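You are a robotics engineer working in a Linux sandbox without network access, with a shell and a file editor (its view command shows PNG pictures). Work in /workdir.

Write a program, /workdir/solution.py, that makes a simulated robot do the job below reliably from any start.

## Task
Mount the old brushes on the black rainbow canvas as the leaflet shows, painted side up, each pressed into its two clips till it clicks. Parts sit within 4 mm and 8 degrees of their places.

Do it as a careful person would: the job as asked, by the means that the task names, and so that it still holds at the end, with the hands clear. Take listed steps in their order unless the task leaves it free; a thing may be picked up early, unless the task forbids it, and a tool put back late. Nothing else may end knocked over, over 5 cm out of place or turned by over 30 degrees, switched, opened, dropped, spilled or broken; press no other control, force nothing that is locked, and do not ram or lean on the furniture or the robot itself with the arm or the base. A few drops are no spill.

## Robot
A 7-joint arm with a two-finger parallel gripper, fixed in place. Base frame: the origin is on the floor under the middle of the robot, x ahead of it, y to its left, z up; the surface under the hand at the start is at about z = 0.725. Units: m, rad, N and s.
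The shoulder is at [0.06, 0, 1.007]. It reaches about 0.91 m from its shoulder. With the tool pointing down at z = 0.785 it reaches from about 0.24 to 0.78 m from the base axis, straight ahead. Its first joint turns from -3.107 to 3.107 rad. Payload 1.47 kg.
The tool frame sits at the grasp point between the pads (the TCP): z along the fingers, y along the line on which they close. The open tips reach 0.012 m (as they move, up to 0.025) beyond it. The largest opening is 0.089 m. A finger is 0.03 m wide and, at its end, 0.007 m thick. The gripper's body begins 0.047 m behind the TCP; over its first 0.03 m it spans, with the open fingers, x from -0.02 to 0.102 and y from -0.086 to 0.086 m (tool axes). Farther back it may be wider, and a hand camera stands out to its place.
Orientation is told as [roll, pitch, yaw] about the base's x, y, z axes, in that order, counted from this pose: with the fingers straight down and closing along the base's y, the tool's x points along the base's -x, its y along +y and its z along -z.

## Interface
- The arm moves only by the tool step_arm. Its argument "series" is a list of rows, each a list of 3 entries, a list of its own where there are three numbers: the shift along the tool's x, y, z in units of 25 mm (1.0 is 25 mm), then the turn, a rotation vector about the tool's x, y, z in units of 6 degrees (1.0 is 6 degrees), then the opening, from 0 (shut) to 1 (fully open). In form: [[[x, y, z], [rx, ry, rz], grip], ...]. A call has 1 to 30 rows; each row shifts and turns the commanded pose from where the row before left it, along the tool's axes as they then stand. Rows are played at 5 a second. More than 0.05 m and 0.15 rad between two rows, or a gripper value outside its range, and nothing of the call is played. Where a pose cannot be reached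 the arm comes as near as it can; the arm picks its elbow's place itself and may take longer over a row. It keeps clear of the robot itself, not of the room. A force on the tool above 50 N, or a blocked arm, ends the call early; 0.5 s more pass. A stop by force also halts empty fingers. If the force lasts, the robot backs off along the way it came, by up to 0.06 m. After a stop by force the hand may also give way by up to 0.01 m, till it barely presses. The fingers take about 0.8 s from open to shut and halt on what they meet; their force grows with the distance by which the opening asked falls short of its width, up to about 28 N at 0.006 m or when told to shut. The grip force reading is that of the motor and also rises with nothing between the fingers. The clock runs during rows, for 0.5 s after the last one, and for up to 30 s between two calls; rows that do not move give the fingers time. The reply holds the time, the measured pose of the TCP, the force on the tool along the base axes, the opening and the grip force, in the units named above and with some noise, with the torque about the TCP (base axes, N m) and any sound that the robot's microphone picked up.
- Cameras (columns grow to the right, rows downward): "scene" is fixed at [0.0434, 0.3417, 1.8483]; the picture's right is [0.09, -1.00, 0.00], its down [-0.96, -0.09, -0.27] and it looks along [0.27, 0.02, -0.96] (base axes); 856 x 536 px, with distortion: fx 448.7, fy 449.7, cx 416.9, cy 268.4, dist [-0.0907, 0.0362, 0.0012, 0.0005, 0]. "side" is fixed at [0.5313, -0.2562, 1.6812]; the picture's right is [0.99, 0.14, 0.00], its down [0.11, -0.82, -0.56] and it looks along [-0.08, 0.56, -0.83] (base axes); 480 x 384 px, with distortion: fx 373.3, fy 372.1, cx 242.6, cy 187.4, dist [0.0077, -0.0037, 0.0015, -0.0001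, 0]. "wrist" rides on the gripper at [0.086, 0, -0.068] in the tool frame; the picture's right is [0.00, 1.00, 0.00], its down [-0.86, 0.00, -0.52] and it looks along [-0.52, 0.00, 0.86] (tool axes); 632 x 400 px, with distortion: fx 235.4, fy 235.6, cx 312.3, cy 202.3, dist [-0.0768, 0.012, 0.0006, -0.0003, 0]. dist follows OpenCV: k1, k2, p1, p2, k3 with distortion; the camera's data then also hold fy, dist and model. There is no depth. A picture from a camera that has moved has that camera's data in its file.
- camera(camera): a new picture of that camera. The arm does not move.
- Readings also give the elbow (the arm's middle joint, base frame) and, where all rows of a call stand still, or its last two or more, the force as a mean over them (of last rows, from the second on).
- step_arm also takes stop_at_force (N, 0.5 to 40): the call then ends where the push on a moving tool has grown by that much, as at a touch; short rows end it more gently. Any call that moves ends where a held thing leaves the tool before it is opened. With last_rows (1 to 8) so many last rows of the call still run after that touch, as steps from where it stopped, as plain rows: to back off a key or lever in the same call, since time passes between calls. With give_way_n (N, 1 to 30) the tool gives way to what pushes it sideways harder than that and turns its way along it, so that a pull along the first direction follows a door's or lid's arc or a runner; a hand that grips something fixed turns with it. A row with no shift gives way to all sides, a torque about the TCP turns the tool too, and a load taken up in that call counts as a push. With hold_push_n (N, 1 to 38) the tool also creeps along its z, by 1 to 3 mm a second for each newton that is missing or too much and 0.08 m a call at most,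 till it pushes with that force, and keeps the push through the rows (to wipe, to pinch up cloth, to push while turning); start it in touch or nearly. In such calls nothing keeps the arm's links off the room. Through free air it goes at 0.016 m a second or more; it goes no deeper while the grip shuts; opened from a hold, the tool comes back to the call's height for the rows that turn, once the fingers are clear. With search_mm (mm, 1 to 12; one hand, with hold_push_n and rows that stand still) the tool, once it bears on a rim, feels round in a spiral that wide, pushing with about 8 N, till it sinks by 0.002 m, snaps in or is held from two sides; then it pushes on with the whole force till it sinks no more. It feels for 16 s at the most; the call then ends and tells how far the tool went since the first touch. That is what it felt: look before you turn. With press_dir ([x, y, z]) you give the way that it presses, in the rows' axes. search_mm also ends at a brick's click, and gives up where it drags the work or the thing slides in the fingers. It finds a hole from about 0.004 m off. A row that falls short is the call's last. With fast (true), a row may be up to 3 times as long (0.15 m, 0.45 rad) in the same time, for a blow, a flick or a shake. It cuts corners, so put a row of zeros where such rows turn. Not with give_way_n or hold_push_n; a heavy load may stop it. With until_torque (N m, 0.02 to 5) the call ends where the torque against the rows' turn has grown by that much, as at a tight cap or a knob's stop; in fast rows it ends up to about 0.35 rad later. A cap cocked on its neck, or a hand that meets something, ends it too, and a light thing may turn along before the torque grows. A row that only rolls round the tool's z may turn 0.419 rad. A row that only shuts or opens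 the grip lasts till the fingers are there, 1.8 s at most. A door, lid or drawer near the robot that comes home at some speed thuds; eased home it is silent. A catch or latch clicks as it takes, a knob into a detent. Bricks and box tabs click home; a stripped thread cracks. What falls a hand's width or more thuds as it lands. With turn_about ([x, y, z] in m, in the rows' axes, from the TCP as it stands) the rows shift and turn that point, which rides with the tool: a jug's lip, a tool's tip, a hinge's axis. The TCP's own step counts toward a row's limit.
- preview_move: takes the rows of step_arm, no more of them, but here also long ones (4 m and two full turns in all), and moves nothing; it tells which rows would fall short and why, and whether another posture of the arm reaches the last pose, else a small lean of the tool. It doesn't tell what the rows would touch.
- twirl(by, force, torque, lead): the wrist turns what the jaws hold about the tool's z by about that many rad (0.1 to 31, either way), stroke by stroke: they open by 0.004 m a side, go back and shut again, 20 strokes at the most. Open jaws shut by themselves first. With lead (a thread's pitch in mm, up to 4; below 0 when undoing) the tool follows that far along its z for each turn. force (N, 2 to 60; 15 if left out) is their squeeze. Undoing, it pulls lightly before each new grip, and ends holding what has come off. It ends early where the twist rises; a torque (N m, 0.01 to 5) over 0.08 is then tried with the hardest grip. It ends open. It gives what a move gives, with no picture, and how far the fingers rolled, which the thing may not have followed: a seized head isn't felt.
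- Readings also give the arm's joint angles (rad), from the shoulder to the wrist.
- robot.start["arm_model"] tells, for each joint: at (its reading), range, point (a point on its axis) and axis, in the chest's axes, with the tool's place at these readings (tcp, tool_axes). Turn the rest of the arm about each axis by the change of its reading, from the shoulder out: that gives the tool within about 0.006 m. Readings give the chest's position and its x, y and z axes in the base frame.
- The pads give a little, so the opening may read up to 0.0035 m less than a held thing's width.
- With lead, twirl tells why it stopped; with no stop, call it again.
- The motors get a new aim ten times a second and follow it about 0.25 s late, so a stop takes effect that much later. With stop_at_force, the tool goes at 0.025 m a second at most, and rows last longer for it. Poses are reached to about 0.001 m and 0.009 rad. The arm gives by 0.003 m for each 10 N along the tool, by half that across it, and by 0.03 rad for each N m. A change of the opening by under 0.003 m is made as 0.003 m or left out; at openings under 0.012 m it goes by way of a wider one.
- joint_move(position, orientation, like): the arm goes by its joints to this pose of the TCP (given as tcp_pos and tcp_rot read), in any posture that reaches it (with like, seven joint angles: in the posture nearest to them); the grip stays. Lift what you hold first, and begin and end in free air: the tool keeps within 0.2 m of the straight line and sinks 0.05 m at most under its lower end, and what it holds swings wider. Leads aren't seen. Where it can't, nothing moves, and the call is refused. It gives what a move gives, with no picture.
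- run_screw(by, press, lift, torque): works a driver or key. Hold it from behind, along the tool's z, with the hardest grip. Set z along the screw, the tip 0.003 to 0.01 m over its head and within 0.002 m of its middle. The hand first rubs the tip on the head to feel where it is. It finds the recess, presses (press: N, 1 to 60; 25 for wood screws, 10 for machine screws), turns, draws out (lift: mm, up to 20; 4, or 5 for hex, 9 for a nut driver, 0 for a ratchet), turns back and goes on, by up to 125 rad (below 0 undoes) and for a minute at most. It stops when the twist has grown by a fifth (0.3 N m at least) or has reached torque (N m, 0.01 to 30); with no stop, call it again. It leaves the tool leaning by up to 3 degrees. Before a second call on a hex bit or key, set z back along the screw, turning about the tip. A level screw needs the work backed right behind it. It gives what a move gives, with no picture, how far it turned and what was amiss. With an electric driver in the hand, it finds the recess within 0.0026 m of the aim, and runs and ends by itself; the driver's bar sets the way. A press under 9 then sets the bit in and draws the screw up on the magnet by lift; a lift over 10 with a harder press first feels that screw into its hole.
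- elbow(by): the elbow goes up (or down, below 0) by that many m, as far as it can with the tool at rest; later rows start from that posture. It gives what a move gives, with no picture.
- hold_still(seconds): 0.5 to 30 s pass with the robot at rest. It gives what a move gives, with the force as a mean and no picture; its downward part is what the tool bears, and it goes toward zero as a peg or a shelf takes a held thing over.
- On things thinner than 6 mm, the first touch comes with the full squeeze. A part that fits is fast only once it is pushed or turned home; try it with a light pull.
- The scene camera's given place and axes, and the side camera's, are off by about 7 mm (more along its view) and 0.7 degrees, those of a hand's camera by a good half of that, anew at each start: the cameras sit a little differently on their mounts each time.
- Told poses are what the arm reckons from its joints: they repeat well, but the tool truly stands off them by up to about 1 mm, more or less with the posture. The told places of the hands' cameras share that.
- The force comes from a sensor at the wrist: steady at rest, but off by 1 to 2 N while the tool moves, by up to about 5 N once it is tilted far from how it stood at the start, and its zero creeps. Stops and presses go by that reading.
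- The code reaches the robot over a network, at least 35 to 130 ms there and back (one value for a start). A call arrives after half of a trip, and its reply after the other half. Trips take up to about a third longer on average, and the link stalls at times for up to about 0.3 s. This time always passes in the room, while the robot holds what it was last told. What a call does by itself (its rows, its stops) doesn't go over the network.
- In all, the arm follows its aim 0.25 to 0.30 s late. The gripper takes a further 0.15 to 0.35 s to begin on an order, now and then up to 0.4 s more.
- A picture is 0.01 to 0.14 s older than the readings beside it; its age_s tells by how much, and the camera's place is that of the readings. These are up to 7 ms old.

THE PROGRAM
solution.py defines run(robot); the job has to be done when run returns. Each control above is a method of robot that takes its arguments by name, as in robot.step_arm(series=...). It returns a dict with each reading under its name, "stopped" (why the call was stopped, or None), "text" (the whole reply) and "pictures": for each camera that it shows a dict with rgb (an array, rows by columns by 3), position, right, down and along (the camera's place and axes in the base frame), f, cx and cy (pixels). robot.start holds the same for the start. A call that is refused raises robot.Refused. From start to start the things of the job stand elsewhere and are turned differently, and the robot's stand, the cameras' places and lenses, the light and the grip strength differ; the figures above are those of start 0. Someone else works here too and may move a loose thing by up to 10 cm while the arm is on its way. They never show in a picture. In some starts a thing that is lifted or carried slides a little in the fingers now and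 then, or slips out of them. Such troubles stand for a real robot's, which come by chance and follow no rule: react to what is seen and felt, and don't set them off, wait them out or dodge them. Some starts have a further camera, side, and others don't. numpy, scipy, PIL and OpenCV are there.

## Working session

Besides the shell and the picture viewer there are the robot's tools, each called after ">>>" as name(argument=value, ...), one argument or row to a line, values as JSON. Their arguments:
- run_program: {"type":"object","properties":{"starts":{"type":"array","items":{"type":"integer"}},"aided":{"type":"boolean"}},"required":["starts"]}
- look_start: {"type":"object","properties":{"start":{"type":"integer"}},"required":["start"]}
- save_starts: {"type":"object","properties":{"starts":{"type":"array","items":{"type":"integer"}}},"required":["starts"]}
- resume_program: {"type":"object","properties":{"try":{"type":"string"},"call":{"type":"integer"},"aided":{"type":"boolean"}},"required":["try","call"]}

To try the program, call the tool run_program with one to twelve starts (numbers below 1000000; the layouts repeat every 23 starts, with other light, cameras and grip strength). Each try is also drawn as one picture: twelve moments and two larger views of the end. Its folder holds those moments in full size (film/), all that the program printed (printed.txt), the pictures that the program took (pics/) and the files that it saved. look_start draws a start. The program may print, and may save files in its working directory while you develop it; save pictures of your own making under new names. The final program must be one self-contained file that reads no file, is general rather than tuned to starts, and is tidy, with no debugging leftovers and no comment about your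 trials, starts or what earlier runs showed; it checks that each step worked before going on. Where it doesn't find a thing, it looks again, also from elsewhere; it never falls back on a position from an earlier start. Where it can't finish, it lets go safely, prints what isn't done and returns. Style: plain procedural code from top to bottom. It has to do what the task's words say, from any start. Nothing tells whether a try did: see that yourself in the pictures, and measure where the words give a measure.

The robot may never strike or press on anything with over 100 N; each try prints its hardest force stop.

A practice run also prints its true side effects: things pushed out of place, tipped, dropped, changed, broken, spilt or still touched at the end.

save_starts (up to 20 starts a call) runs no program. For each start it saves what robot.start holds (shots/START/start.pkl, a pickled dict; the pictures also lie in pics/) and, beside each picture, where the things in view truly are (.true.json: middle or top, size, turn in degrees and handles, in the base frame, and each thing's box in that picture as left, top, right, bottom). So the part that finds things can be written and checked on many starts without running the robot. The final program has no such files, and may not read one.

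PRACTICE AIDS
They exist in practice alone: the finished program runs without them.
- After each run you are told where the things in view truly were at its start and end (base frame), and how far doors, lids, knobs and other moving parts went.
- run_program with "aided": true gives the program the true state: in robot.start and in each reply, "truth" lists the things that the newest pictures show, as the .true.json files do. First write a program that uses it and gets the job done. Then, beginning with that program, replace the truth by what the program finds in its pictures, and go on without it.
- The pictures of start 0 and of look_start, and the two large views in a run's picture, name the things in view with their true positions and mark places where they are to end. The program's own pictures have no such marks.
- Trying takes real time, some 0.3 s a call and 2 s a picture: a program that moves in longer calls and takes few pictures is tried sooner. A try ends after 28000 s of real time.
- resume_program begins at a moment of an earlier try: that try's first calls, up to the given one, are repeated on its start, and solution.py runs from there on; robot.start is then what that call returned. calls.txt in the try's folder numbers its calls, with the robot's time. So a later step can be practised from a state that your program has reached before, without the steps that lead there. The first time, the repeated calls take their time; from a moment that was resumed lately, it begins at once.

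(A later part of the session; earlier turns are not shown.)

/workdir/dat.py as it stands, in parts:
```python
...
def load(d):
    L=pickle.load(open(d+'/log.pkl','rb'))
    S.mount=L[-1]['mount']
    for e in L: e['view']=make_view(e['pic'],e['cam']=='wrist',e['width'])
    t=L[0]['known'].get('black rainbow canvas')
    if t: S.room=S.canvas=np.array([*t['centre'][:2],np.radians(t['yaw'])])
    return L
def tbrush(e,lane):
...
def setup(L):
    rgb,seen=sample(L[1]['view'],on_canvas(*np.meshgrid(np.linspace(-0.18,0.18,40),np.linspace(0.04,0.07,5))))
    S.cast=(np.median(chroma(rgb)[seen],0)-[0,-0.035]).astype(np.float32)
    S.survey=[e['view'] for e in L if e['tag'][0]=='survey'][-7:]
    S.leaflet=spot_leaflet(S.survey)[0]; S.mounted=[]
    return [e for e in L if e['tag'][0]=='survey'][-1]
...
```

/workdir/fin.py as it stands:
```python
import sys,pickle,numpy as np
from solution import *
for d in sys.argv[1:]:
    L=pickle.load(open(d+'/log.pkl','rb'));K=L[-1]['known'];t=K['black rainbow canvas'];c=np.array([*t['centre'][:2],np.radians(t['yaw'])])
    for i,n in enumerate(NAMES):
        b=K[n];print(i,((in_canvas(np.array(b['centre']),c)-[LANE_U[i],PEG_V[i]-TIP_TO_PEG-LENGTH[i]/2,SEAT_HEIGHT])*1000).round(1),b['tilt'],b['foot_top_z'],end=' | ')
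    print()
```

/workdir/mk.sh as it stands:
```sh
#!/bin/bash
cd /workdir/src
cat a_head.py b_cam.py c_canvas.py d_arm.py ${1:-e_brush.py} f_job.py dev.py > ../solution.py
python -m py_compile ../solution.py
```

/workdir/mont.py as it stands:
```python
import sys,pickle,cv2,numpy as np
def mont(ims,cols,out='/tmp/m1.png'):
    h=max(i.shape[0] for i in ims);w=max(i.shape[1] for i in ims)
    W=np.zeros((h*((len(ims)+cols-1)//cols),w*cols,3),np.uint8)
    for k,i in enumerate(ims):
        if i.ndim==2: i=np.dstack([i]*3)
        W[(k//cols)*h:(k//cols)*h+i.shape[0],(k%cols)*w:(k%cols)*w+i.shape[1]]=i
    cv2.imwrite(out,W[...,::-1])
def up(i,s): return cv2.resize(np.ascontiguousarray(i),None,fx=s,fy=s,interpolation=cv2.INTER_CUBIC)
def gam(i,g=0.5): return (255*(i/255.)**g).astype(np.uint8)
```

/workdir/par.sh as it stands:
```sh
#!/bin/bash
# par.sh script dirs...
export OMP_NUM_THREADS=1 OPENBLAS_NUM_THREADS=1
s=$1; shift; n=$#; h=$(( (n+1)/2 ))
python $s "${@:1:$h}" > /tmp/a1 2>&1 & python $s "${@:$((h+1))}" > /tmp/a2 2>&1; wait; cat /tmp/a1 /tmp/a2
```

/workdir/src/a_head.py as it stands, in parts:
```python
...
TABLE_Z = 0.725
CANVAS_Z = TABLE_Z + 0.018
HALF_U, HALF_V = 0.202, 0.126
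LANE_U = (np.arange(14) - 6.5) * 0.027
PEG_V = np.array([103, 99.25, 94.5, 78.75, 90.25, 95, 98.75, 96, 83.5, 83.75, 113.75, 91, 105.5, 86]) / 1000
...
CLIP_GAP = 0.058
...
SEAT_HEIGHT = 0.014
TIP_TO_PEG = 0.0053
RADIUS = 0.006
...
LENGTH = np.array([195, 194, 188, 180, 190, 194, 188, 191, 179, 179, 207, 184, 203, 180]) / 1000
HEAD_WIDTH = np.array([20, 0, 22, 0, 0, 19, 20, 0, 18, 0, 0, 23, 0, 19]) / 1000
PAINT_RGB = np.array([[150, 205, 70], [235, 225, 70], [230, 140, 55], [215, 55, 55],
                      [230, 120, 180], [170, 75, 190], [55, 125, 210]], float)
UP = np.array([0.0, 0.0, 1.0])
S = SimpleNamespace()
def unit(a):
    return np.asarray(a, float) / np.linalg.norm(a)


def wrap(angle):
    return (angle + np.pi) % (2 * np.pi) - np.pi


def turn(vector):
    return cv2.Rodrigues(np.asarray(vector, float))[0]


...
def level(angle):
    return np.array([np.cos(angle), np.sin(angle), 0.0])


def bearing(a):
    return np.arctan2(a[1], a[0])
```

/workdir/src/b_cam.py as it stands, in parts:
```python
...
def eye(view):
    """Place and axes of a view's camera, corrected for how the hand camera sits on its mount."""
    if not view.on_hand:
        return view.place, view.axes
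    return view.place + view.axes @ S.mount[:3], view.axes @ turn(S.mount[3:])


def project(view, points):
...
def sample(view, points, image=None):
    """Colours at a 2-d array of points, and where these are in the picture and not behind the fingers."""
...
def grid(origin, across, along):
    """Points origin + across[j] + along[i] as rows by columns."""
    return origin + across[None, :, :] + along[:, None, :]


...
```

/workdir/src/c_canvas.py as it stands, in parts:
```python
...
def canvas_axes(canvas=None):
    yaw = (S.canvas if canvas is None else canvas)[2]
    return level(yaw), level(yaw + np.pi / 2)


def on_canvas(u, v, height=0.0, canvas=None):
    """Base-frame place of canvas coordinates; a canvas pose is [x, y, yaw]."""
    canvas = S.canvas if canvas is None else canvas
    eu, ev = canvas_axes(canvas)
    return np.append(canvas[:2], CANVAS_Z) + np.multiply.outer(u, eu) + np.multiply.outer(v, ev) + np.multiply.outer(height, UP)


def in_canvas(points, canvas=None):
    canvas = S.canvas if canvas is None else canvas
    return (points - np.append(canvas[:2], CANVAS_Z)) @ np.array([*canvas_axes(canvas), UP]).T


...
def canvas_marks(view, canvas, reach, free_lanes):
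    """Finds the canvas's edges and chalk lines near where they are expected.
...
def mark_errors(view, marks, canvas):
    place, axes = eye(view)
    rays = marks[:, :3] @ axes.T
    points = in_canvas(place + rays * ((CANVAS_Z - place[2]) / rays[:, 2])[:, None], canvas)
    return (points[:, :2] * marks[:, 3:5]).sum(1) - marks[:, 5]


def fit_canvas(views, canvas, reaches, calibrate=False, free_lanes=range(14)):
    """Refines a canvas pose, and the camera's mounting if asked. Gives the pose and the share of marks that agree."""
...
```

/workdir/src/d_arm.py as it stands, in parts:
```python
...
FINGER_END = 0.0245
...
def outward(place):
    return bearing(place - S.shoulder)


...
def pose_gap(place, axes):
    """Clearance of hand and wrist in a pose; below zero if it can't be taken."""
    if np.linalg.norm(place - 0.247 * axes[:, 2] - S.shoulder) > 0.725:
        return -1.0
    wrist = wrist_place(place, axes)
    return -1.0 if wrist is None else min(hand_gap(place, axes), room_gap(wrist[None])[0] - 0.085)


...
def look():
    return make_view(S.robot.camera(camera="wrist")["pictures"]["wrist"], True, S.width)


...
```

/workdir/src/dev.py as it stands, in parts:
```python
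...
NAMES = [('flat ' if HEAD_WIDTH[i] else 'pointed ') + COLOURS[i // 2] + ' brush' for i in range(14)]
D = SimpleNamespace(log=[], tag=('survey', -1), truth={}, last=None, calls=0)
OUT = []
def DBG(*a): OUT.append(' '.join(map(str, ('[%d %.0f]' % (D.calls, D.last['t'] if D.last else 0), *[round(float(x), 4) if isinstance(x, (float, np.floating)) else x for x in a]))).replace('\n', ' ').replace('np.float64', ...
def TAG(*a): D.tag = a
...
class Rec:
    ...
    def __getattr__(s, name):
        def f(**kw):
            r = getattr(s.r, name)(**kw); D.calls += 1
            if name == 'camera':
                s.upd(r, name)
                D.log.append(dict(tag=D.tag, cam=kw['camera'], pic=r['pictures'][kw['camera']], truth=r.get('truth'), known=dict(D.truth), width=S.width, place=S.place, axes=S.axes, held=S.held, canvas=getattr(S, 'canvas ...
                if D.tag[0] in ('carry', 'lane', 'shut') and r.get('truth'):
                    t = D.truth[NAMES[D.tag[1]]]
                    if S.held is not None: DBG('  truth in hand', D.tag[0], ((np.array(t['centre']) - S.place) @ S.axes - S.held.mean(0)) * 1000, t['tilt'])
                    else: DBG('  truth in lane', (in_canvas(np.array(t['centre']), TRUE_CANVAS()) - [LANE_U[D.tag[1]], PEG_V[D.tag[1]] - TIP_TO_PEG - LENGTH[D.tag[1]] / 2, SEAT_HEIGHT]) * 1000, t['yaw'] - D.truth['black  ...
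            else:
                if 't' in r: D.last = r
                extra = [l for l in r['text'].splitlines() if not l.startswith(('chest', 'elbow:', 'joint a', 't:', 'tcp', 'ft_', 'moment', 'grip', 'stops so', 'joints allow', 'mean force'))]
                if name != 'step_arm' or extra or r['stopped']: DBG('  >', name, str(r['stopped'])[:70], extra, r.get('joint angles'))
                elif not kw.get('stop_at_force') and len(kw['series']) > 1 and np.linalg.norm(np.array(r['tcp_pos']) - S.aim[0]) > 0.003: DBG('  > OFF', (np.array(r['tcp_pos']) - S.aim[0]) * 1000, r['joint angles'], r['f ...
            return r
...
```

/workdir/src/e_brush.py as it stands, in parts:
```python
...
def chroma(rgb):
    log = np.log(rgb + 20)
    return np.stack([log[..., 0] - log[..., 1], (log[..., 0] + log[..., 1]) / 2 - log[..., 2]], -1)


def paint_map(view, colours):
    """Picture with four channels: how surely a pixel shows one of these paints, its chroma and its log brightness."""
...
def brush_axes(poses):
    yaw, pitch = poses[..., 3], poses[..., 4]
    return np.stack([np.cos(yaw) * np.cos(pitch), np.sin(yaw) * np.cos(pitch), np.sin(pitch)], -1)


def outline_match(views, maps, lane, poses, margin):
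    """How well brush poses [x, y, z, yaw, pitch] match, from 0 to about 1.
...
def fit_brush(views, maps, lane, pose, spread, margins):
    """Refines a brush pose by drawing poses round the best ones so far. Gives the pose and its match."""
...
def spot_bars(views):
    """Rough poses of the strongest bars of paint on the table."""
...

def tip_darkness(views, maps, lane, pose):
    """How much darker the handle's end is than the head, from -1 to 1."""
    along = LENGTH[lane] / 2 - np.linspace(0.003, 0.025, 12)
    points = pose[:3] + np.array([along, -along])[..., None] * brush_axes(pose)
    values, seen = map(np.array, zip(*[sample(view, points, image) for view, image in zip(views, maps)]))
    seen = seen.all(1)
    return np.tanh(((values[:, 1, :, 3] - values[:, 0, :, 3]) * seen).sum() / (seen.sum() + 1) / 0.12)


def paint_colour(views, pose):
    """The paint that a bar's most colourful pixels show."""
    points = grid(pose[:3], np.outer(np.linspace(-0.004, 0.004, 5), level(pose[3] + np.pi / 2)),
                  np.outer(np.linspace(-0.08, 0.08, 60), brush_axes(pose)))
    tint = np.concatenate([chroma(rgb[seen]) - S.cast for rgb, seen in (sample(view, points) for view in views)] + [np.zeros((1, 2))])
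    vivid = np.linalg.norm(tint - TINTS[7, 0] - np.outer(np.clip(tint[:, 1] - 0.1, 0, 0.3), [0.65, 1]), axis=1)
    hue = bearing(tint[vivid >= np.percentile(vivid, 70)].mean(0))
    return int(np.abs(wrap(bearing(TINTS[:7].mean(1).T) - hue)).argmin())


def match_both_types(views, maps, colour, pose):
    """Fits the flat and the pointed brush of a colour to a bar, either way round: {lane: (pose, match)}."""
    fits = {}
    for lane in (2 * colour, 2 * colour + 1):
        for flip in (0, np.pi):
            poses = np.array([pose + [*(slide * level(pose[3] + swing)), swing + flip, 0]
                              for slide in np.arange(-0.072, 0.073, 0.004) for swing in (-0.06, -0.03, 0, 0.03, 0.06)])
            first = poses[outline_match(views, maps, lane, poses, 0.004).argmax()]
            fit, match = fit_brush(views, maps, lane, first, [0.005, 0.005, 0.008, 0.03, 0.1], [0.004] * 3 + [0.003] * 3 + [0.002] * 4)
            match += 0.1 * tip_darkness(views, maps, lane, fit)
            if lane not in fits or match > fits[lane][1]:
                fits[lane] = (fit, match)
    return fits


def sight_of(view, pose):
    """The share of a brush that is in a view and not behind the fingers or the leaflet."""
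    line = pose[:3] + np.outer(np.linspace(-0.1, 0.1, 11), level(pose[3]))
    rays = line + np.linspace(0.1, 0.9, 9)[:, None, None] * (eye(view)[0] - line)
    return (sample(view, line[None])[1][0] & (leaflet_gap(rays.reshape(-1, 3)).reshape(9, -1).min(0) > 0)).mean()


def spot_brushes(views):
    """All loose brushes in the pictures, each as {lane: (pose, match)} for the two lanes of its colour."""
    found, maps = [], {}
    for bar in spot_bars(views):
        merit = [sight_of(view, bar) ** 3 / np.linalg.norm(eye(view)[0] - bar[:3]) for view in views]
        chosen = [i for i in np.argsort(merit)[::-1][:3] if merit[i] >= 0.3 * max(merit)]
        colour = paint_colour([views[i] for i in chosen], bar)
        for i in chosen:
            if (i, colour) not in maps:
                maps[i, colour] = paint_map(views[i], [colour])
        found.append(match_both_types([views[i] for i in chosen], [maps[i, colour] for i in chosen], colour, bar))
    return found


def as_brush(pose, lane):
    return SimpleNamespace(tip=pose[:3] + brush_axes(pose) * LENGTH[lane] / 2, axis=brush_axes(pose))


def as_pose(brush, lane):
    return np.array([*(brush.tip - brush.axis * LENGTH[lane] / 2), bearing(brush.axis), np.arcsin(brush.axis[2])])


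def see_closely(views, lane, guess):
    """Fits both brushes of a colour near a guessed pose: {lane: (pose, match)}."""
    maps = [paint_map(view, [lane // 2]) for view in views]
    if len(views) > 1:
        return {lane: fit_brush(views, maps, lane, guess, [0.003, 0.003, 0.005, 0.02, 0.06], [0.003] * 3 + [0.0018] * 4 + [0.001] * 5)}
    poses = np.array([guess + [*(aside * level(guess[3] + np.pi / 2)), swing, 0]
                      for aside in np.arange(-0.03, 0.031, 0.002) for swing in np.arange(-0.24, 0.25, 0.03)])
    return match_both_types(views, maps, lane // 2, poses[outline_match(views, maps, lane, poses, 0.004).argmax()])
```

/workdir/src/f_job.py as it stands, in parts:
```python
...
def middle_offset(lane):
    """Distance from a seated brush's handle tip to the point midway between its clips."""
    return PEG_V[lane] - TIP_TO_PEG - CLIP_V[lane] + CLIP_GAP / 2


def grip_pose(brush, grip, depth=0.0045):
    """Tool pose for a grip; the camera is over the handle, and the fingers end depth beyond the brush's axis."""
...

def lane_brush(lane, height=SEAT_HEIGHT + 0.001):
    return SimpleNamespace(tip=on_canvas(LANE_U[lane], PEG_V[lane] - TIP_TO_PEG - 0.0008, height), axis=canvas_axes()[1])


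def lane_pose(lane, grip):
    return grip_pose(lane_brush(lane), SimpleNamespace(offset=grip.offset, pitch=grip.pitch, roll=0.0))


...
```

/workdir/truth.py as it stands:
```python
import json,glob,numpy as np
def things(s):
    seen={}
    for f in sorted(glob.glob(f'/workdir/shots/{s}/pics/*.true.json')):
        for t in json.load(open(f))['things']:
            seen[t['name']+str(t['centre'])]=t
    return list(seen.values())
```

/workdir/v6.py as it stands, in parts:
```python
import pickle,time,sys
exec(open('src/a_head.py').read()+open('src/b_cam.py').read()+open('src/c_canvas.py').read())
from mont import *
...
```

View /tmp/m1.png

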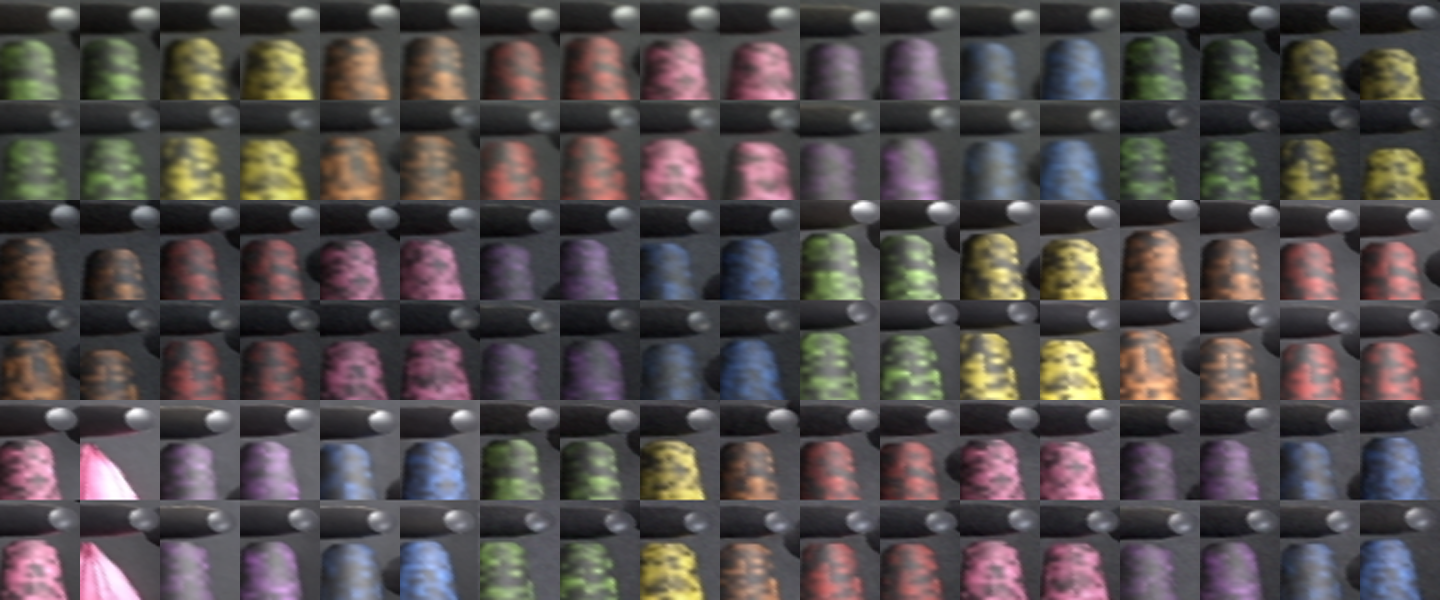

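```bash
cd /workdir; grep -n "elbow\|grip \|OFF\|LANE\|^\[[0-9 ]*\] down\|laid" runs/011_start17/dbg.txt | sed -e 's/\(\.[0-9]\{2\}\)[0-9]*/\1/g' -e "s/\['[^]]*\]//" -e 's/depth.*\] \[\([^]]*\)\]$/ [\1]/' | cut -c1-150 | sed -n 14,44p
cat > v22.py <<'EOF'
from dat import *
from truth import things
import pickle
for s in range(23):
    st=pickle.load(open(f'shots/{s}/start.pkl','rb'));T={}
    for t in things(s): T[t['name']]=t
    S.model={key:np.array(st["arm_model"][key],float) for key in ("at","point","axis","tcp","tool_axes")};S.model["axis"]/=np.linalg.norm(S.model["axis"],axis=1,keepdims=True)
    S.chest=np.array(st["chest position"],float);S.shoulder=S.chest+S.model["point"][1];S.held=None
    c=T['black rainbow canvas'];S.room=S.canvas=np.array([*c['centre'][:2],np.radians(c['yaw'])])
    lf=[t for n,t in T.items() if 'leaflet' in n]
    S.leaflet=np.append(on_canvas(0,0.17)[:2],S.canvas[2])
    out=[]
    for k in range(14):
        if NAMES[k] not in T: out.append('%d?'%k);continue
        b=tbrush({'known':T},k);mid=b.tip-b.axis*middle_offset(k);r=np.linalg.norm((mid-S.shoulder)[:2])
        if r<0.70: continue
        res=[]
        for off in (0.025,middle_offset(k),LENGTH[k]-0.03):
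            best=None
            for roll in sorted(range(-36,37,2),key=abs):
                for pitch in (0,6,-6,12,-12,18,-18,24,30):
                    if pose_gap(*grip_pose(b,SimpleNamespace(offset=off,pitch=np.radians(pitch),roll=np.radians(roll))))>0.003: best=(roll,pitch);break
                if best: break
            res.append(best)
        if res[1] is None or abs(res[1][0])>8: out.append('%d: r%.2f z%.3f a%d %s'%(k,r,mid[2],np.degrees(wrap(bearing(b.axis)-outward(mid))),res))
    print(s,'; '.join(out),flush=True)
EOF
python v22.py
```

```text
22:[47 71]   > elbow None  [2.25, -0.20, -2.05, 2.42, -0.31, 0.63, 0.45]
24:[50 73]   > elbow None  [2.80, -0.28, -2.31, 2.31, -0.33, 0.66, 0.75]
27:[53 77] LANE 0 True
28:[55 82]   > elbow None  [3.04, -0.46, -2.15, 2.05, -0.50, 0.88, -0.46]
29:[58 84]   > elbow None  [3.06, -0.80, -2.16, 1.71, -0.76, 1.04, -0.52]
30:[59 84] grip (shift=0, offset=(0.09), pitch=(0.0), roll=(0.0)) gap 0.04
31:[61 86]   > elbow None  [3.04, -0.83, -2.16, 1.73, -0.79, 1.02, -0.51]
32:[62 89] down False  [ 3.01 -0.96  -2.12  1.72 -0.94  1.03 -0.44]
35:[67 96]   > elbow None  [2.70, -0.16, -2.27, 2.4, -0.36, 0.52, 0.72]
38:[70 100] laid False [ 0.72  0.14 -0.19] [0.1 0.1 1.3] 0.01 [ 2.71 -0.34 -2.3    2.36 -0.47  0.58  0.79]
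39:[74 105]   > elbow None  [3.02, -0.49, -2.31, 2.05, -0.51, 0.79, 1.01]
41:[77 108]   > elbow None  [2.67, -0.08, -2.53, 2.47, -0.08, 0.60, 0.21]
43:[80 111]   > elbow None  [2.68, -0.24, -2.24, 2.36, -0.31, 0.64, 0.67]
48:[85 116] LANE 1 True
49:[87 121]   > elbow None  [3.02, -0.53, -2.01, 2.06, -0.62, 0.92, -0.25]
50:[90 123]   > elbow None  [3.06, -0.81, -2.09, 1.78, -0.81, 1.04, -0.33]
51:[91 123] grip (shift=0, offset=(0.09), pitch=(0.0), roll=(0.0)) gap 0.04
52:[93 125]   > elbow None  [3.02, -0.81, -2.10, 1.82, -0.82, 1.00, -0.33]
53:[94 128] down False  [ 3.03 -0.91 -2.11  1.82 -0.94  0.98 -0.27]
56:[99 136]   > elbow None  [2.72, -0.09, -2.35, 2.45, -0.25, 0.50, 0.57]
59:[102 139] laid False [-0.03 -0.23 -0.10] [ 0.1 -1.5  1.2] 0.01 [ 2.68 -0.29 -2.32  2.41 -0.41   0.55  0.68]
60:[106 144]   > elbow None  [3.04, -0.39, -2.39, 2.14, -0.40, 0.73, 0.91]
62:[109 147]   > elbow None  [2.13, -0.09, -2.05, 2.50, -0.15, 0.59, 0.20]
64:[112 150]   > elbow None  [2.84, -0.14, -2.46, 2.41, -0.16, 0.61, 0.51]
67:[115 154] LANE 2 True
68:[117 159]   > elbow None  [1.70, 0.76, -2.70, 3.06, 0.40, 0.83, 0.18]
69:[120 162]   > elbow None  [1.86, 0.38, -2.51, 2.91, 0.41, 0.58, 0.52]
70:[121 162] grip (shift=0, offset=(0.08), pitch=(0.0), roll=(0.0)) gap 0.03
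71:[123 164]   > elbow None  [1.81, 0.29, -2.47, 2.90, 0.38, 0.50, 0.54]
72:[124 167] down False  [ 1.68  0.09 -2.37  2.91  0.23  0.30  0.65]
75:[129 174]   > elbow None  [2.23, -0.12, -1.92, 2.47, -0.32, 0.50, 0.57]
0 10: r0.77 z0.731 a99 [(-16, 24), (-10, -12), (-12, -18)]
1 
2 
3 
4 8: r0.81 z0.731 a-69 [(22, 30), (18, 18), (16, 6)]
5 
6 
7 
8 
9 4: r0.81 z0.731 a-72 [(24, 24), (18, 24), (16, 12)]
10 
11 8: r0.78 z0.731 a-86 [(16, 0), (14, 0), (14, 0)]
12 4: r0.78 z0.741 a167 [(0, -12), None, None]
13 4: r0.78 z0.731 a-72 [(14, 24), (10, 18), (8, 12)]; 5: r0.82 z0.731 a-118 [(20, 0), (22, -12), None]
14 
15 
16 
17 
18 12: r0.81 z0.731 a122 [(-6, -18), (-20, -12), None]
19 
20 
21 
22 
```

```bash
cd /workdir; python - <<'EOF'
p='src/e_brush.py';s=open(p).read()
a=s.index('def tip_darkness');b=s.index('def paint_colour')
s=s[:a]+'''def tip_dullness(views, lane, pose):
    """How much darker and greyer the handle's end is than the head, from -1 to 1."""
    along = LENGTH[lane] / 2 - np.linspace(0.004, 0.028, 13)
    rgb, seen = map(np.array, zip(*[sample(view, pose[:3] + np.array([along, -along])[..., None] * brush_axes(pose)) for view in views]))
    vivid, seen = np.log(rgb.max(-1) + 10) + np.linalg.norm(chroma(rgb), axis=-1), seen.all(1)
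    return np.tanh(((vivid[:, 1] - vivid[:, 0]) * seen).sum() / (seen.sum() + 1) / 0.4)


'''+s[b:]
s=s.replace("0.1 * tip_darkness(views, maps, lane, fit)","0.1 * tip_dullness(views, lane, fit)")
a=s.index('def spot_brushes')
s=s[:a]+'''def spot_brushes(views):
    """All loose brushes in the pictures: their colour, their fits as either type, and how flat their heads look."""
    found, maps = [], {}
    for bar in spot_bars(views):
        merit = [sight_of(view, bar) ** 3 / np.linalg.norm(eye(view)[0] - bar[:3]) for view in views]
        chosen = [i for i in np.argsort(merit)[::-1][:3] if merit[i] >= 0.3 * max(merit)]
        colour = paint_colour([views[i] for i in chosen], bar)
        for i in chosen:
            if (i, colour) not in maps:
                maps[i, colour] = paint_map(views[i], [colour])
        fits = match_both_types([views[i] for i in chosen], [maps[i, colour] for i in chosen], colour, bar)
        pose, match = max(fits.values(), key=lambda fit: fit[1])
        found.append(SimpleNamespace(colour=colour, fits=fits, flatness=flatness(fits), pose=pose, match=match))
    brushes = []
    for brush in sorted(found, key=lambda brush: -brush.match):
        if brush.match > 0.28 and not any(same_bar(brush.pose, other.pose) for other in brushes):
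            brushes.append(brush)
    return brushes


def flatness(fits):
    return sum(match if HEAD_WIDTH[lane] else -match for lane, (_, match) in fits.items())


def same_bar(a, b):
    apart = a[:3] - b[:3]
    return abs(apart @ level(b[3])) < 0.13 and abs(apart @ level(b[3] + np.pi / 2)) < 0.009 and abs(np.sin(a[3] - b[3])) < 0.2


def as_brush(pose, lane):
    return SimpleNamespace(tip=pose[:3] + brush_axes(pose) * LENGTH[lane] / 2, axis=brush_axes(pose))


def see_again(view, lane, guess):
    """Fits both brushes of a lane's colour near a guessed pose in one close view."""
    maps = [paint_map(view, [lane // 2])]
    poses = np.array([guess + [*(aside * level(guess[3] + np.pi / 2)), swing, 0]
                      for aside in np.arange(-0.03, 0.031, 0.002) for swing in np.arange(-0.24, 0.25, 0.03)])
    return match_both_types([view], maps, lane // 2, poses[outline_match([view], maps, lane, poses, 0.004).argmax()])


def see_in_depth(views, lane, guess):
    """Fits a brush in two close views, from its fit in the first. Gives the pose and its match in the second."""
    maps, place = [paint_map(view, [lane // 2]) for view in views], eye(views[0])[0]
    heights = np.arange(TABLE_Z + 0.003, CANVAS_Z + 0.045, 0.003)
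    rays = [guess[:3] + sign * brush_axes(guess) * LENGTH[lane] / 2 - place for sign in (1, -1)]
    tips, heads = (place + np.outer((z.ravel() - place[2]) / ray[2], ray) for z, ray in zip(np.meshgrid(heights, heights), rays))
    axis = (tips - heads) / np.linalg.norm(tips - heads, axis=1, keepdims=True)
    poses = np.column_stack([tips - axis * LENGTH[lane] / 2, bearing(axis.T), np.arcsin(axis[:, 2])])
    first = poses[outline_match(views, maps, lane, poses, 0.003).argmax()]
    pose, _ = fit_brush(views, maps, lane, first, [0.003, 0.003, 0.003, 0.02, 0.04], [0.003] * 3 + [0.0018] * 4 + [0.001] * 5)
    match = outline_match(views[1:], maps[1:], lane, pose[None], 0.002)[0]
    for height in (TABLE_Z + RADIUS, REST_Z + RADIUS):
        if abs(pose[2] - height) < 0.002 and abs(pose[4]) < 0.02:
            pose[2], pose[4] = height, 0
    return pose, match


def clutter_beside(view, brush, lane):
    """How much of a rest or of another brush lies beside a brush, for each mm along it and across it (-24 to 24)."""
    along = np.arange(-0.02, LENGTH[lane] + 0.02, 0.001)
    points = grid(brush.tip, np.outer(np.arange(-24, 25) * 0.001, level(bearing(brush.axis) - np.pi / 2)), -np.outer(along, brush.axis))
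    values, seen = sample(view, points, paint_map(view, range(7)))
    wood = np.clip(((values[..., 1:3] - S.table_tint) @ [0.55, 0.83] - 0.08) / 0.08, 0, 1)
    return np.where(seen, np.maximum(values[..., 0], wood * (points[..., 2] < REST_Z + 0.003)), 0.3)


def slide_in_hand(before, after):
    """Follows the speckles of the held handle from one picture to a later one. Gives its ends in tool axes."""
    place, axes = before.tool
    spots = grid(S.held[0] - [0, 0, 0.0045], np.outer(np.linspace(-0.0025, 0.0025, 7), [0, 1, 0]),
                 np.outer(np.arange(0.004, 0.066, 0.0005), unit(S.held[1] - S.held[0]))).reshape(-1, 3)
    spots = spots[sample(before, (place + spots @ axes.T)[None])[1][0]]
    pivot = np.array([0, 0, FINGER_END - 0.0045])
    textures = []
    for view in (before, after):
        grey = np.log(view.rgb.mean(-1) + 10)
        textures.append(cv2.GaussianBlur(grey, (0, 0), 1.0) - cv2.GaussianBlur(grey, (7, 25), 1.0, sigmaY=5))

    def moved(points, slides):
        return np.array([(points - pivot) @ turn([0, tilt, 0]).T + pivot + [along, 0, down] for along, down, tilt in slides])

    def likeness(slides):
        then = sample(before, (place + spots @ axes.T)[None], textures[0])[0][0]
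        now, seen = sample(before, place + moved(spots, slides) @ axes.T, textures[1])
        return (now * seen) @ then / np.sqrt(((now * seen) ** 2).sum(1) * (then @ then) + 1e-9)

    best = np.zeros(3)
    DBG('  likeness', likeness([best])[0], len(spots))
    if len(spots) < 150 or likeness([best])[0] > 0.7:
        return S.held
    for span, count in (([0.02, 0.003, 0.24], (81, 3, 13)), ([0.0008, 0.002, 0.04], (9, 5, 9))):
        slides = best + np.stack(np.meshgrid(*[np.linspace(-s, s, n) for s, n in zip(span, count)]), -1).reshape(-1, 3)
        best = slides[(likeness(slides) - 10 * np.abs(slides[:, 1]) - 0.2 * np.abs(slides[:, 2])).argmax()]
    DBG('  slid', best * 1000, likeness([best])[0])
    return moved(S.held, [best])[0] if likeness([best])[0] > max(0.5, likeness([np.zeros(3)])[0] + 0.1) else S.held


def lane_brush(lane, height=SEAT_HEIGHT + 0.001):
    return SimpleNamespace(tip=on_canvas(LANE_U[lane], PEG_V[lane] - TIP_TO_PEG, height), axis=canvas_axes()[1])


def read_lane(views, lane):
    """Compares the paint on the handle in a lane, seen from both sides, with that of a brush lying on its clips.

    Gives the roll, how far the tip is short of its place, and how well that accounts for the pictures."""
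    brush, tint = lane_brush(lane), unit(PAINT_RGB[lane // 2] - PAINT_RGB[lane // 2].mean())
    along, across = np.arange(-0.008, LENGTH[lane] - 0.082, 0.0005), np.arange(-0.009, 0.0091, 0.00025)
    shaft = (along > 0.03) & (np.abs(along - middle_offset(lane) + CLIP_GAP / 2) > 0.009)
    rolls, profiles, models, tip = np.radians(np.arange(-172.5, 181, 7.5)), [], [], 0
    for view in views:
        sight = in_canvas(eye(view)[0]) - in_canvas(brush.tip)
        slant = np.arctan2(sight[0], sight[2])
        side = np.cos(slant) * canvas_axes()[0] - np.sin(slant) * UP
        rgb = sample(view, grid(brush.tip, np.outer(across, side), -np.outer(along, brush.axis)))[0]
        paint = rgb @ tint / (rgb.mean(-1) + 60)
        paint -= np.median(paint[:6])
        profiles.append(paint[shaft].mean(0))
        tip = tip + np.percentile(paint[:, np.abs(across) < 0.004], 85, axis=1)
        angle = slant + np.arcsin(np.clip(across / RADIUS, -1, 1)) - rolls[:, None]
        painted = np.clip((np.radians(135) - np.abs(wrap(angle))) / np.radians(30), 0, 1) * (np.abs(across) < RADIUS)
        models.append(cv2.GaussianBlur(painted, (13, 1), 2.5))
    full = np.percentile(profiles, 85)
    seen = np.clip(np.concatenate(profiles) / max(full, 0.12) * 2 - 0.4, 0, 1)
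    errors = np.abs(np.concatenate(models, 1) - seen).mean(1)
    onset = np.argmax(tip > 0.3 * np.median(tip[(along > 0.008) & (along < 0.04)]))
    return rolls[errors.argmin()], along[onset], 1 - errors.min()
'''
open(p,'w').write(s)
p='src/a_head.py';s=open(p).read()
s=s.replace("TIP_TO_PEG = 0.0053","TIP_TO_PEG = 0.0059").replace("CANVAS_Z = TABLE_Z + 0.018","CANVAS_Z = REST_Z = TABLE_Z + 0.018")
open(p,'w').write(s)
p='src/dev.py';s=open(p).read()
s=s.replace("PEG_V[D.tag[1]] - TIP_TO_PEG","PEG_V[D.tag[1]] - 0.0053")
open(p,'w').write(s)
p='src/f_job.py';s=open(p).read()
a=s.index('def lane_brush');b=s.index('def lane_pose')
s=s[:a]+s[b:]
open(p,'w').write(s)
EOF
sed -i 's/TIP_TO_PEG/0.0053/' fin.py; ./mk.sh; cat > v23.py <<'EOF'
from dat import *
for d in sys.argv[1:]:
    L=load(d);setup(L);out=[];E=[];H=[]
    for k in range(14):
        es=[e for e in L if e['tag']==('lane',k)]
        if not es: continue
        t=es[-1]['known'][NAMES[k]]
        views=[e['view'] for e in es[:2]]
        S.canvas,share=fit_canvas(views,es[0]['canvas'],[0.003,0.002],free_lanes=range(k+1,14))
        c=es[-1]['known']['black rainbow canvas'];c=np.array([*c['centre'][:2],np.radians(c['yaw'])])
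        o=(in_canvas(np.array(t['centre']),c)-[LANE_U[k],PEG_V[k]-0.0053-LENGTH[k]/2,SEAT_HEIGHT])*1000
        r,a,q=read_lane(views,k)
        if t['tilt']<3: E.append([np.degrees(r),-a*1000-o[1],q])
        else: out.append('%d T%d r%d a%.1f q%.2f'%(k,t['tilt'],np.degrees(r),-a*1000-o[1],q))
        if k<13: out.append('e%.2f'%read_lane(views,k+1)[2]) if k%4==0 else 0
        e=[e for e in L if e['tag']==('carry',k)][-1];e0=[e for e in L if e['tag']==('shut',k)][-1]
        S.held=e0['held'];e0['view'].tool=(e0['place'],e0['axes']);M.OUT.clear();h=slide_in_hand(e0['view'],e['view']);H.append(' '.join(x[8:] for x in M.OUT).replace('likeness ','')[:70])
    E=np.array(E);print(d[9:],'roll',E[:,0].astype(int),'tip %.2f+-%.2f'%(E[:,1].mean(),E[:,1].std()),np.abs(E[:,1]).max().round(1),'q',E[:,2].min().round(2),out,'\n    ',[h[:4] if len(h)<12 else h for h in H])
EOF
./par.sh v23.py runs/01[01]*
```

```text
start0 roll [-7  7  7  7  7  0 14 14  0 14 14 14 14] tip 0.22+-0.53 1.2 q 0.88 ['e0.75', 'e0.75', 'e0.75', '9 T45 r-14 a0.5 q0.91', 'e0.75'] 
     ['0.95', '0.97', '0.98', '0.96', '0.96', '0.96', '0.93', '0.96', '0.96', '0.6566 284 slid [0. 0. 0.] 0.6566', '0.98', '0.96', '0.96', '0.96']
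start13 roll [7 7 0 0 0 7 0 0 0 0 0 0 0 7] tip 0.18+-0.59 1.4 q 0.88 ['e0.75', 'e0.75', 'e0.75', 'e0.76'] 
     ['0.97', '0.97', '0.97', '0.73', '0.74', '0.96', '0.93', '0.94', '0.97', '0.86', '0.73', '0.92', '0.77', '0.93']
start1 roll [ 0  7  0  0  0  0  7  0  0  0  0  7 14] tip -0.79+-0.73 1.8 q 0.91 ['e0.75', 'e0.75', 'e0.75', 'e0.75'] 
     ['0.98', '0.97', '0.98', '0.98', '0.98', '0.97', '0.0138 858 slid [ 9.8  0.  30. ] 0.6207', '0.95', '0.98', '0.97', '0.96', '0.96', '0.96']
start16 roll [-7  7  0  0 -7 -7 -7 -7  7  0  7 -7  7] tip 0.27+-0.95 3.2 q 0.92 ['e0.76', 'e0.76', 'e0.76', '12 T90 r82 a0.9 q0.94', 'e0.76'] 
     ['0.98', '0.99', '0.99', '0.97', '0.97', '0.97', '0.97', '0.97', '0.97', '0.96', '0.86', '0.96', '0.80', '0.95']
start17 roll [ 0 -7 -7  0 -7  0  7  0  7  7 14  0] tip 0.55+-0.58 1.7 q 0.92 ['e0.76', 'e0.76', 'e0.76', 'e0.76'] 
     ['0.96', '0.97', '0.99', '0.95', '0.97', '-0.2357 862 slid [-1.1  0.  20. ] 0.9454', '0.97', '0.95', '0.97', '0.96', '0.96', '0.97']
start18 roll [ 0  7  0  0  7  7  7  0 14  7  7] tip 0.29+-0.86 2.4 q 0.87 ['e0.76', '3 T27 r22 a0.0 q0.93', 'e0.75', '8 T90 r-75 a-0.2 q0.94', 'e0.76'] 
     ['0.97', '0.98', '0.97', '0.93', '0.97', '0.97', '0.94', '0.94', '0.97', '0.94', '0.95', '0.95', '0.96']
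start20 roll [ -7  -7 -14  -7  -7   0  14   0  14  22  14] tip 1.12+-1.23 3.6 q 0.84 ['e0.75', '4 T45 r29 a2.0 q0.97', 'e0.74', 'e0.75', '9 T158 r37 a3.1 q0.85', 'e0.75', '13 T45 r-45 a0.8 q0.95'] 
     ['0.97', '0.98', '0.98', '0.95', '0.96', '0.94', '0.96', '0.95', '0.96', '0.6062 693 slid [-0.1  0.  20. ] 0.939', '0.95', '0.96', '0.95', '0.95']
start4 roll [ 7  7  7  7  7  7 14  7  0  0  7 14] tip -1.12+-0.88 2.7 q 0.93 ['e0.76', 'e0.76', '12 T45 r-29 a-0.4 q0.95', 'e0.76'] 
     ['0.96', '0.96', '0.98', '0.97', '0.98', '0.95', '0.93', '0.94', '0.90', '0.97', '0.98', '0.93', '0.95']
start8 roll [   7    0    0 -135    0    0    0    0 -142    0    0    0   14] tip 0.89+-1.43 3.4 q 0.77 ['e0.75', 'e0.74', 'e0.75', '9 T122 r-22 a4.0 q0.82', 'e0.75'] 
     ['0.97', '0.98', '0.97', '0.94', '0.86', '0.97', '0.95', '0.95', '0.95', '0.72', '0.96', '0.95', '0.97', '0.95']
start9 roll [ 0  0  0  0  0  0  0  0  7  0  0 14] tip -0.03+-0.43 0.8 q 0.8 ['e0.75', 'e0.75', 'e0.75'] 
     ['0.97', '0.98', '0.95', '0.97', '0.94', '0.96', '0.97', '0.95', '0.96', '0.95', '0.95', '0.95']
```

```bash
cd /workdir; python - <<'EOF'
p='src/e_brush.py';s=open(p).read()
s=s.replace('''        profiles.append(paint[shaft].mean(0))
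''','''        glare = np.clip((rgb.min(-1) - 120) / 60, 0, 1) * (np.abs(across) < 0.005)
        profiles.append([paint[shaft].mean(0), glare[shaft].mean(0)])
''')
s=s.replace('''    full = np.percentile(profiles, 85)
    seen = np.clip(np.concatenate(profiles) / max(full, 0.12) * 2 - 0.4, 0, 1)
''','''    paint, glare = np.concatenate(profiles, 1)
    seen = np.clip(2 * paint / max(np.percentile(paint, 85), 0.12) - 0.4 + glare, 0, 1)
''')
s=s.replace("likeness([best])[0] > 0.7:","likeness([best])[0] > 0.85:")
open(p,'w').write(s)
EOF
./mk.sh; sed -i "s/np.abs(E\[:,1\]).max().round(1)/E[:,1].round(1)/; s/,'\\\\n    ',\[h\[:4\].*$/)/; /slide_in_hand/d" v23.py; ./par.sh v23.py runs/01[01]* | sed "s/'e0.7[0-9]', *//g"
```

```text
start0 roll [-7  7  7  7  7  0 14 14  0 14 14 14 14] tip 0.22+-0.53 [-0.5 -0.2 -0.  -0.3  0.4  0.1 -0.3  1.2  0.7 -0.3  0.3  1.1  0.6] q 0.94 ['9 T45 r-14 a0.5 q0.95', 'e0.75']
start13 roll [7 7 0 0 0 7 0 0 0 0 0 0 0 7] tip 0.18+-0.59 [-0.  -0.   0.1  0.6 -0.1  0.1  0.1  0.8  0.2  1.   0.4 -0.4 -1.4  1.1] q 0.93 ['e0.76']
start1 roll [ 0  7  0  0  0  0  7  0  0  0  0  7 14] tip -0.79+-0.73 [-0.2  0.   0.3  0.6 -1.6 -0.8 -1.1 -1.3 -1.8 -1.5 -1.3 -0.8 -0.8] q 0.91 ['e0.75']
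start16 roll [-7  7  0  0 -7 -7 -7 -7  7  0  7 -7  7] tip 0.27+-0.95 [-0.8  0.  -0.   0.2  0.3 -0.  -0.1 -0.3 -0.5  0.8  3.2 -0.2  1. ] q 0.94 ['12 T90 r82 a0.9 q0.94', 'e0.76']
start17 roll [ 0 -7 -7  0 -7  0  7  0  7  7 14  0] tip 0.55+-0.58 [ 0.2  0.9  1.7  1.5 -0.1 -0.3  0.7  0.5 -0.1  0.2  0.7  0.7] q 0.94 ['e0.76']
start18 roll [ 0  7  0  0  7  7  7  0 14  7  7] tip 0.29+-0.86 [-0.5  0.2 -0.1 -1.1 -0.4  0.3  0.4  0.5  2.4  0.6  0.9] q 0.94 ['3 T27 r22 a0.0 q0.95', '8 T90 r-75 a-0.2 q0.94', 'e0.76']
start20 roll [ -7  -7 -14  -7  -7   0  14   0  14  22  14] tip 1.12+-1.23 [ 2.7 -0.6  0.1  2.5 -0.   0.7  0.9  0.4  3.6  0.8  1.3] q 0.92 ['4 T45 r29 a2.0 q0.97', '9 T158 r37 a3.1 q0.86', '13 T45 r-45 a0.8 q0.95']
start4 roll [ 7  7  7  7  7  7 14  7  0  0  7 14] tip -1.12+-0.88 [-2.7 -2.2 -0.4 -1.  -0.9 -1.9 -0.4 -0.6 -1.   0.6 -1.9 -1.1] q 0.93 ['12 T45 r-29 a-0.4 q0.95', 'e0.76']
start8 roll [ 7  0  0  0  0  0  0  0  0  0  0  0 14] tip 0.89+-1.43 [ 3.3  3.4  0.9 -0.3  1.8  0.3 -0.1 -0.9  2.7 -0.3 -0.7  0.5  0.8] q 0.89 ['9 T122 r-22 a4.0 q0.90', 'e0.75']
start9 roll [ 0  0  0  0  0  0  0  0  7  0  0 14] tip -0.03+-0.43 [ 0.7 -0.1 -0.  -0.3 -0.6 -0.8  0.2 -0.  -0.1 -0.3  0.2  0.7] q 0.92 ['e0.75']
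```

```bash
cd /workdir; cat > v24.py <<'EOF'
from dat import *
ims=[]
for d,k in (('8',0),('8',8),('20',3),('20',10),('16',10),('18',10),('4',0)):
    L=load('runs/011_start'+d);setup(L)
    es=[e for e in L if e['tag']==('lane',k)];views=[e['view'] for e in es[:2]]
    c=es[-1]['known']['black rainbow canvas'];c=np.array([*c['centre'][:2],np.radians(c['yaw'])])
    S.canvas,share=fit_canvas(views,es[0]['canvas'],[0.003,0.002],free_lanes=range(k+1,14))
    f=lambda q:(in_canvas(on_canvas(LANE_U[k],0.09,0,q),c)[:2]*1000-[LANE_U[k]*1000,90]).round(1)
    r=[]
    for v in views:
        m,n=canvas_marks(v,S.canvas,0.004,range(k+1,14));er=mark_errors(v,m,S.canvas)*1000
        for sg in(1,-1): q=m[:,4]==sg;r.append((int(q.sum()),round(float(np.median(er[q])),1) if q.any() else None))
    print(d,k,'carry',f(es[0]['canvas']),'lane',f(S.canvas),round(share,2),r,read_lane(views,k))
    b=lane_brush(k)
    for v in views:
        p=project(v,np.array([b.tip,on_canvas(LANE_U[k],PEG_V[k],0.02)]));im=up(v.rgb.astype(np.uint8),4)
        for q in p: cv2.circle(im,tuple(((q+0.5)*4).astype(int).tolist()),2,(0,255,255),-1)
        x,y=(p[0]*4).astype(int);ims.append(im[max(y-150,0):y+100,x-120:x+120])
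mont(ims,8)
EOF
python v24.py | sed 's/np.float64//g'
```

```text
8 0 carry [ 0.1 -1.7] lane [-0.2 -3. ] 0.83 [(0, None), (26, 0.6), (0, None), (18, -0.5)] ((0.1308996938995747), (-0.0014999999999999944), (0.9292417690303422))
8 8 carry [ 0.9 -1.4] lane [ 1.2 -1.1] 0.92 [(0, None), (23, -0.3), (0, None), (27, 0.1)] ((0.0), (-0.001999999999999995), (0.8941756652565517))
20 3 carry [ 0.8 -1.4] lane [ 1.5 -1.7] 0.89 [(0, None), (22, -0.2), (0, None), (23, 0.2)] ((-0.1308996938995747), (-0.000999999999999994), (0.9289160449869707))
20 10 carry [ 2.2 -1.5] lane [ 1.9 -0.2] 0.59 [(31, 0.3), (12, 0.8), (15, 0.0), (14, 0.7)] ((0.2617993877991494), (-0.001999999999999995), (0.9590120235820555))
16 10 carry [ 0.9 -0.2] lane [0.7 0.3] 0.84 [(40, 0.0), (17, 0.2), (17, 0.0), (23, -0.1)] ((0.1308996938995747), (-0.0014999999999999944), (0.9745563373696979))
18 10 carry [ 0.7 -0.2] lane [0.9 0.1] 0.84 [(42, 0.1), (11, 0.4), (17, 0.2), (16, 0.1)] ((0.2617993877991494), (-0.0014999999999999944), (0.9734169263429884))
4 0 carry [2.  2.5] lane [2.5 2.3] 0.9 [(8, -0.5), (26, 0.3), (12, -0.1), (20, -0.9)] ((0.1308996938995747), (0.0005000000000000074), (0.9327754016456179))
```

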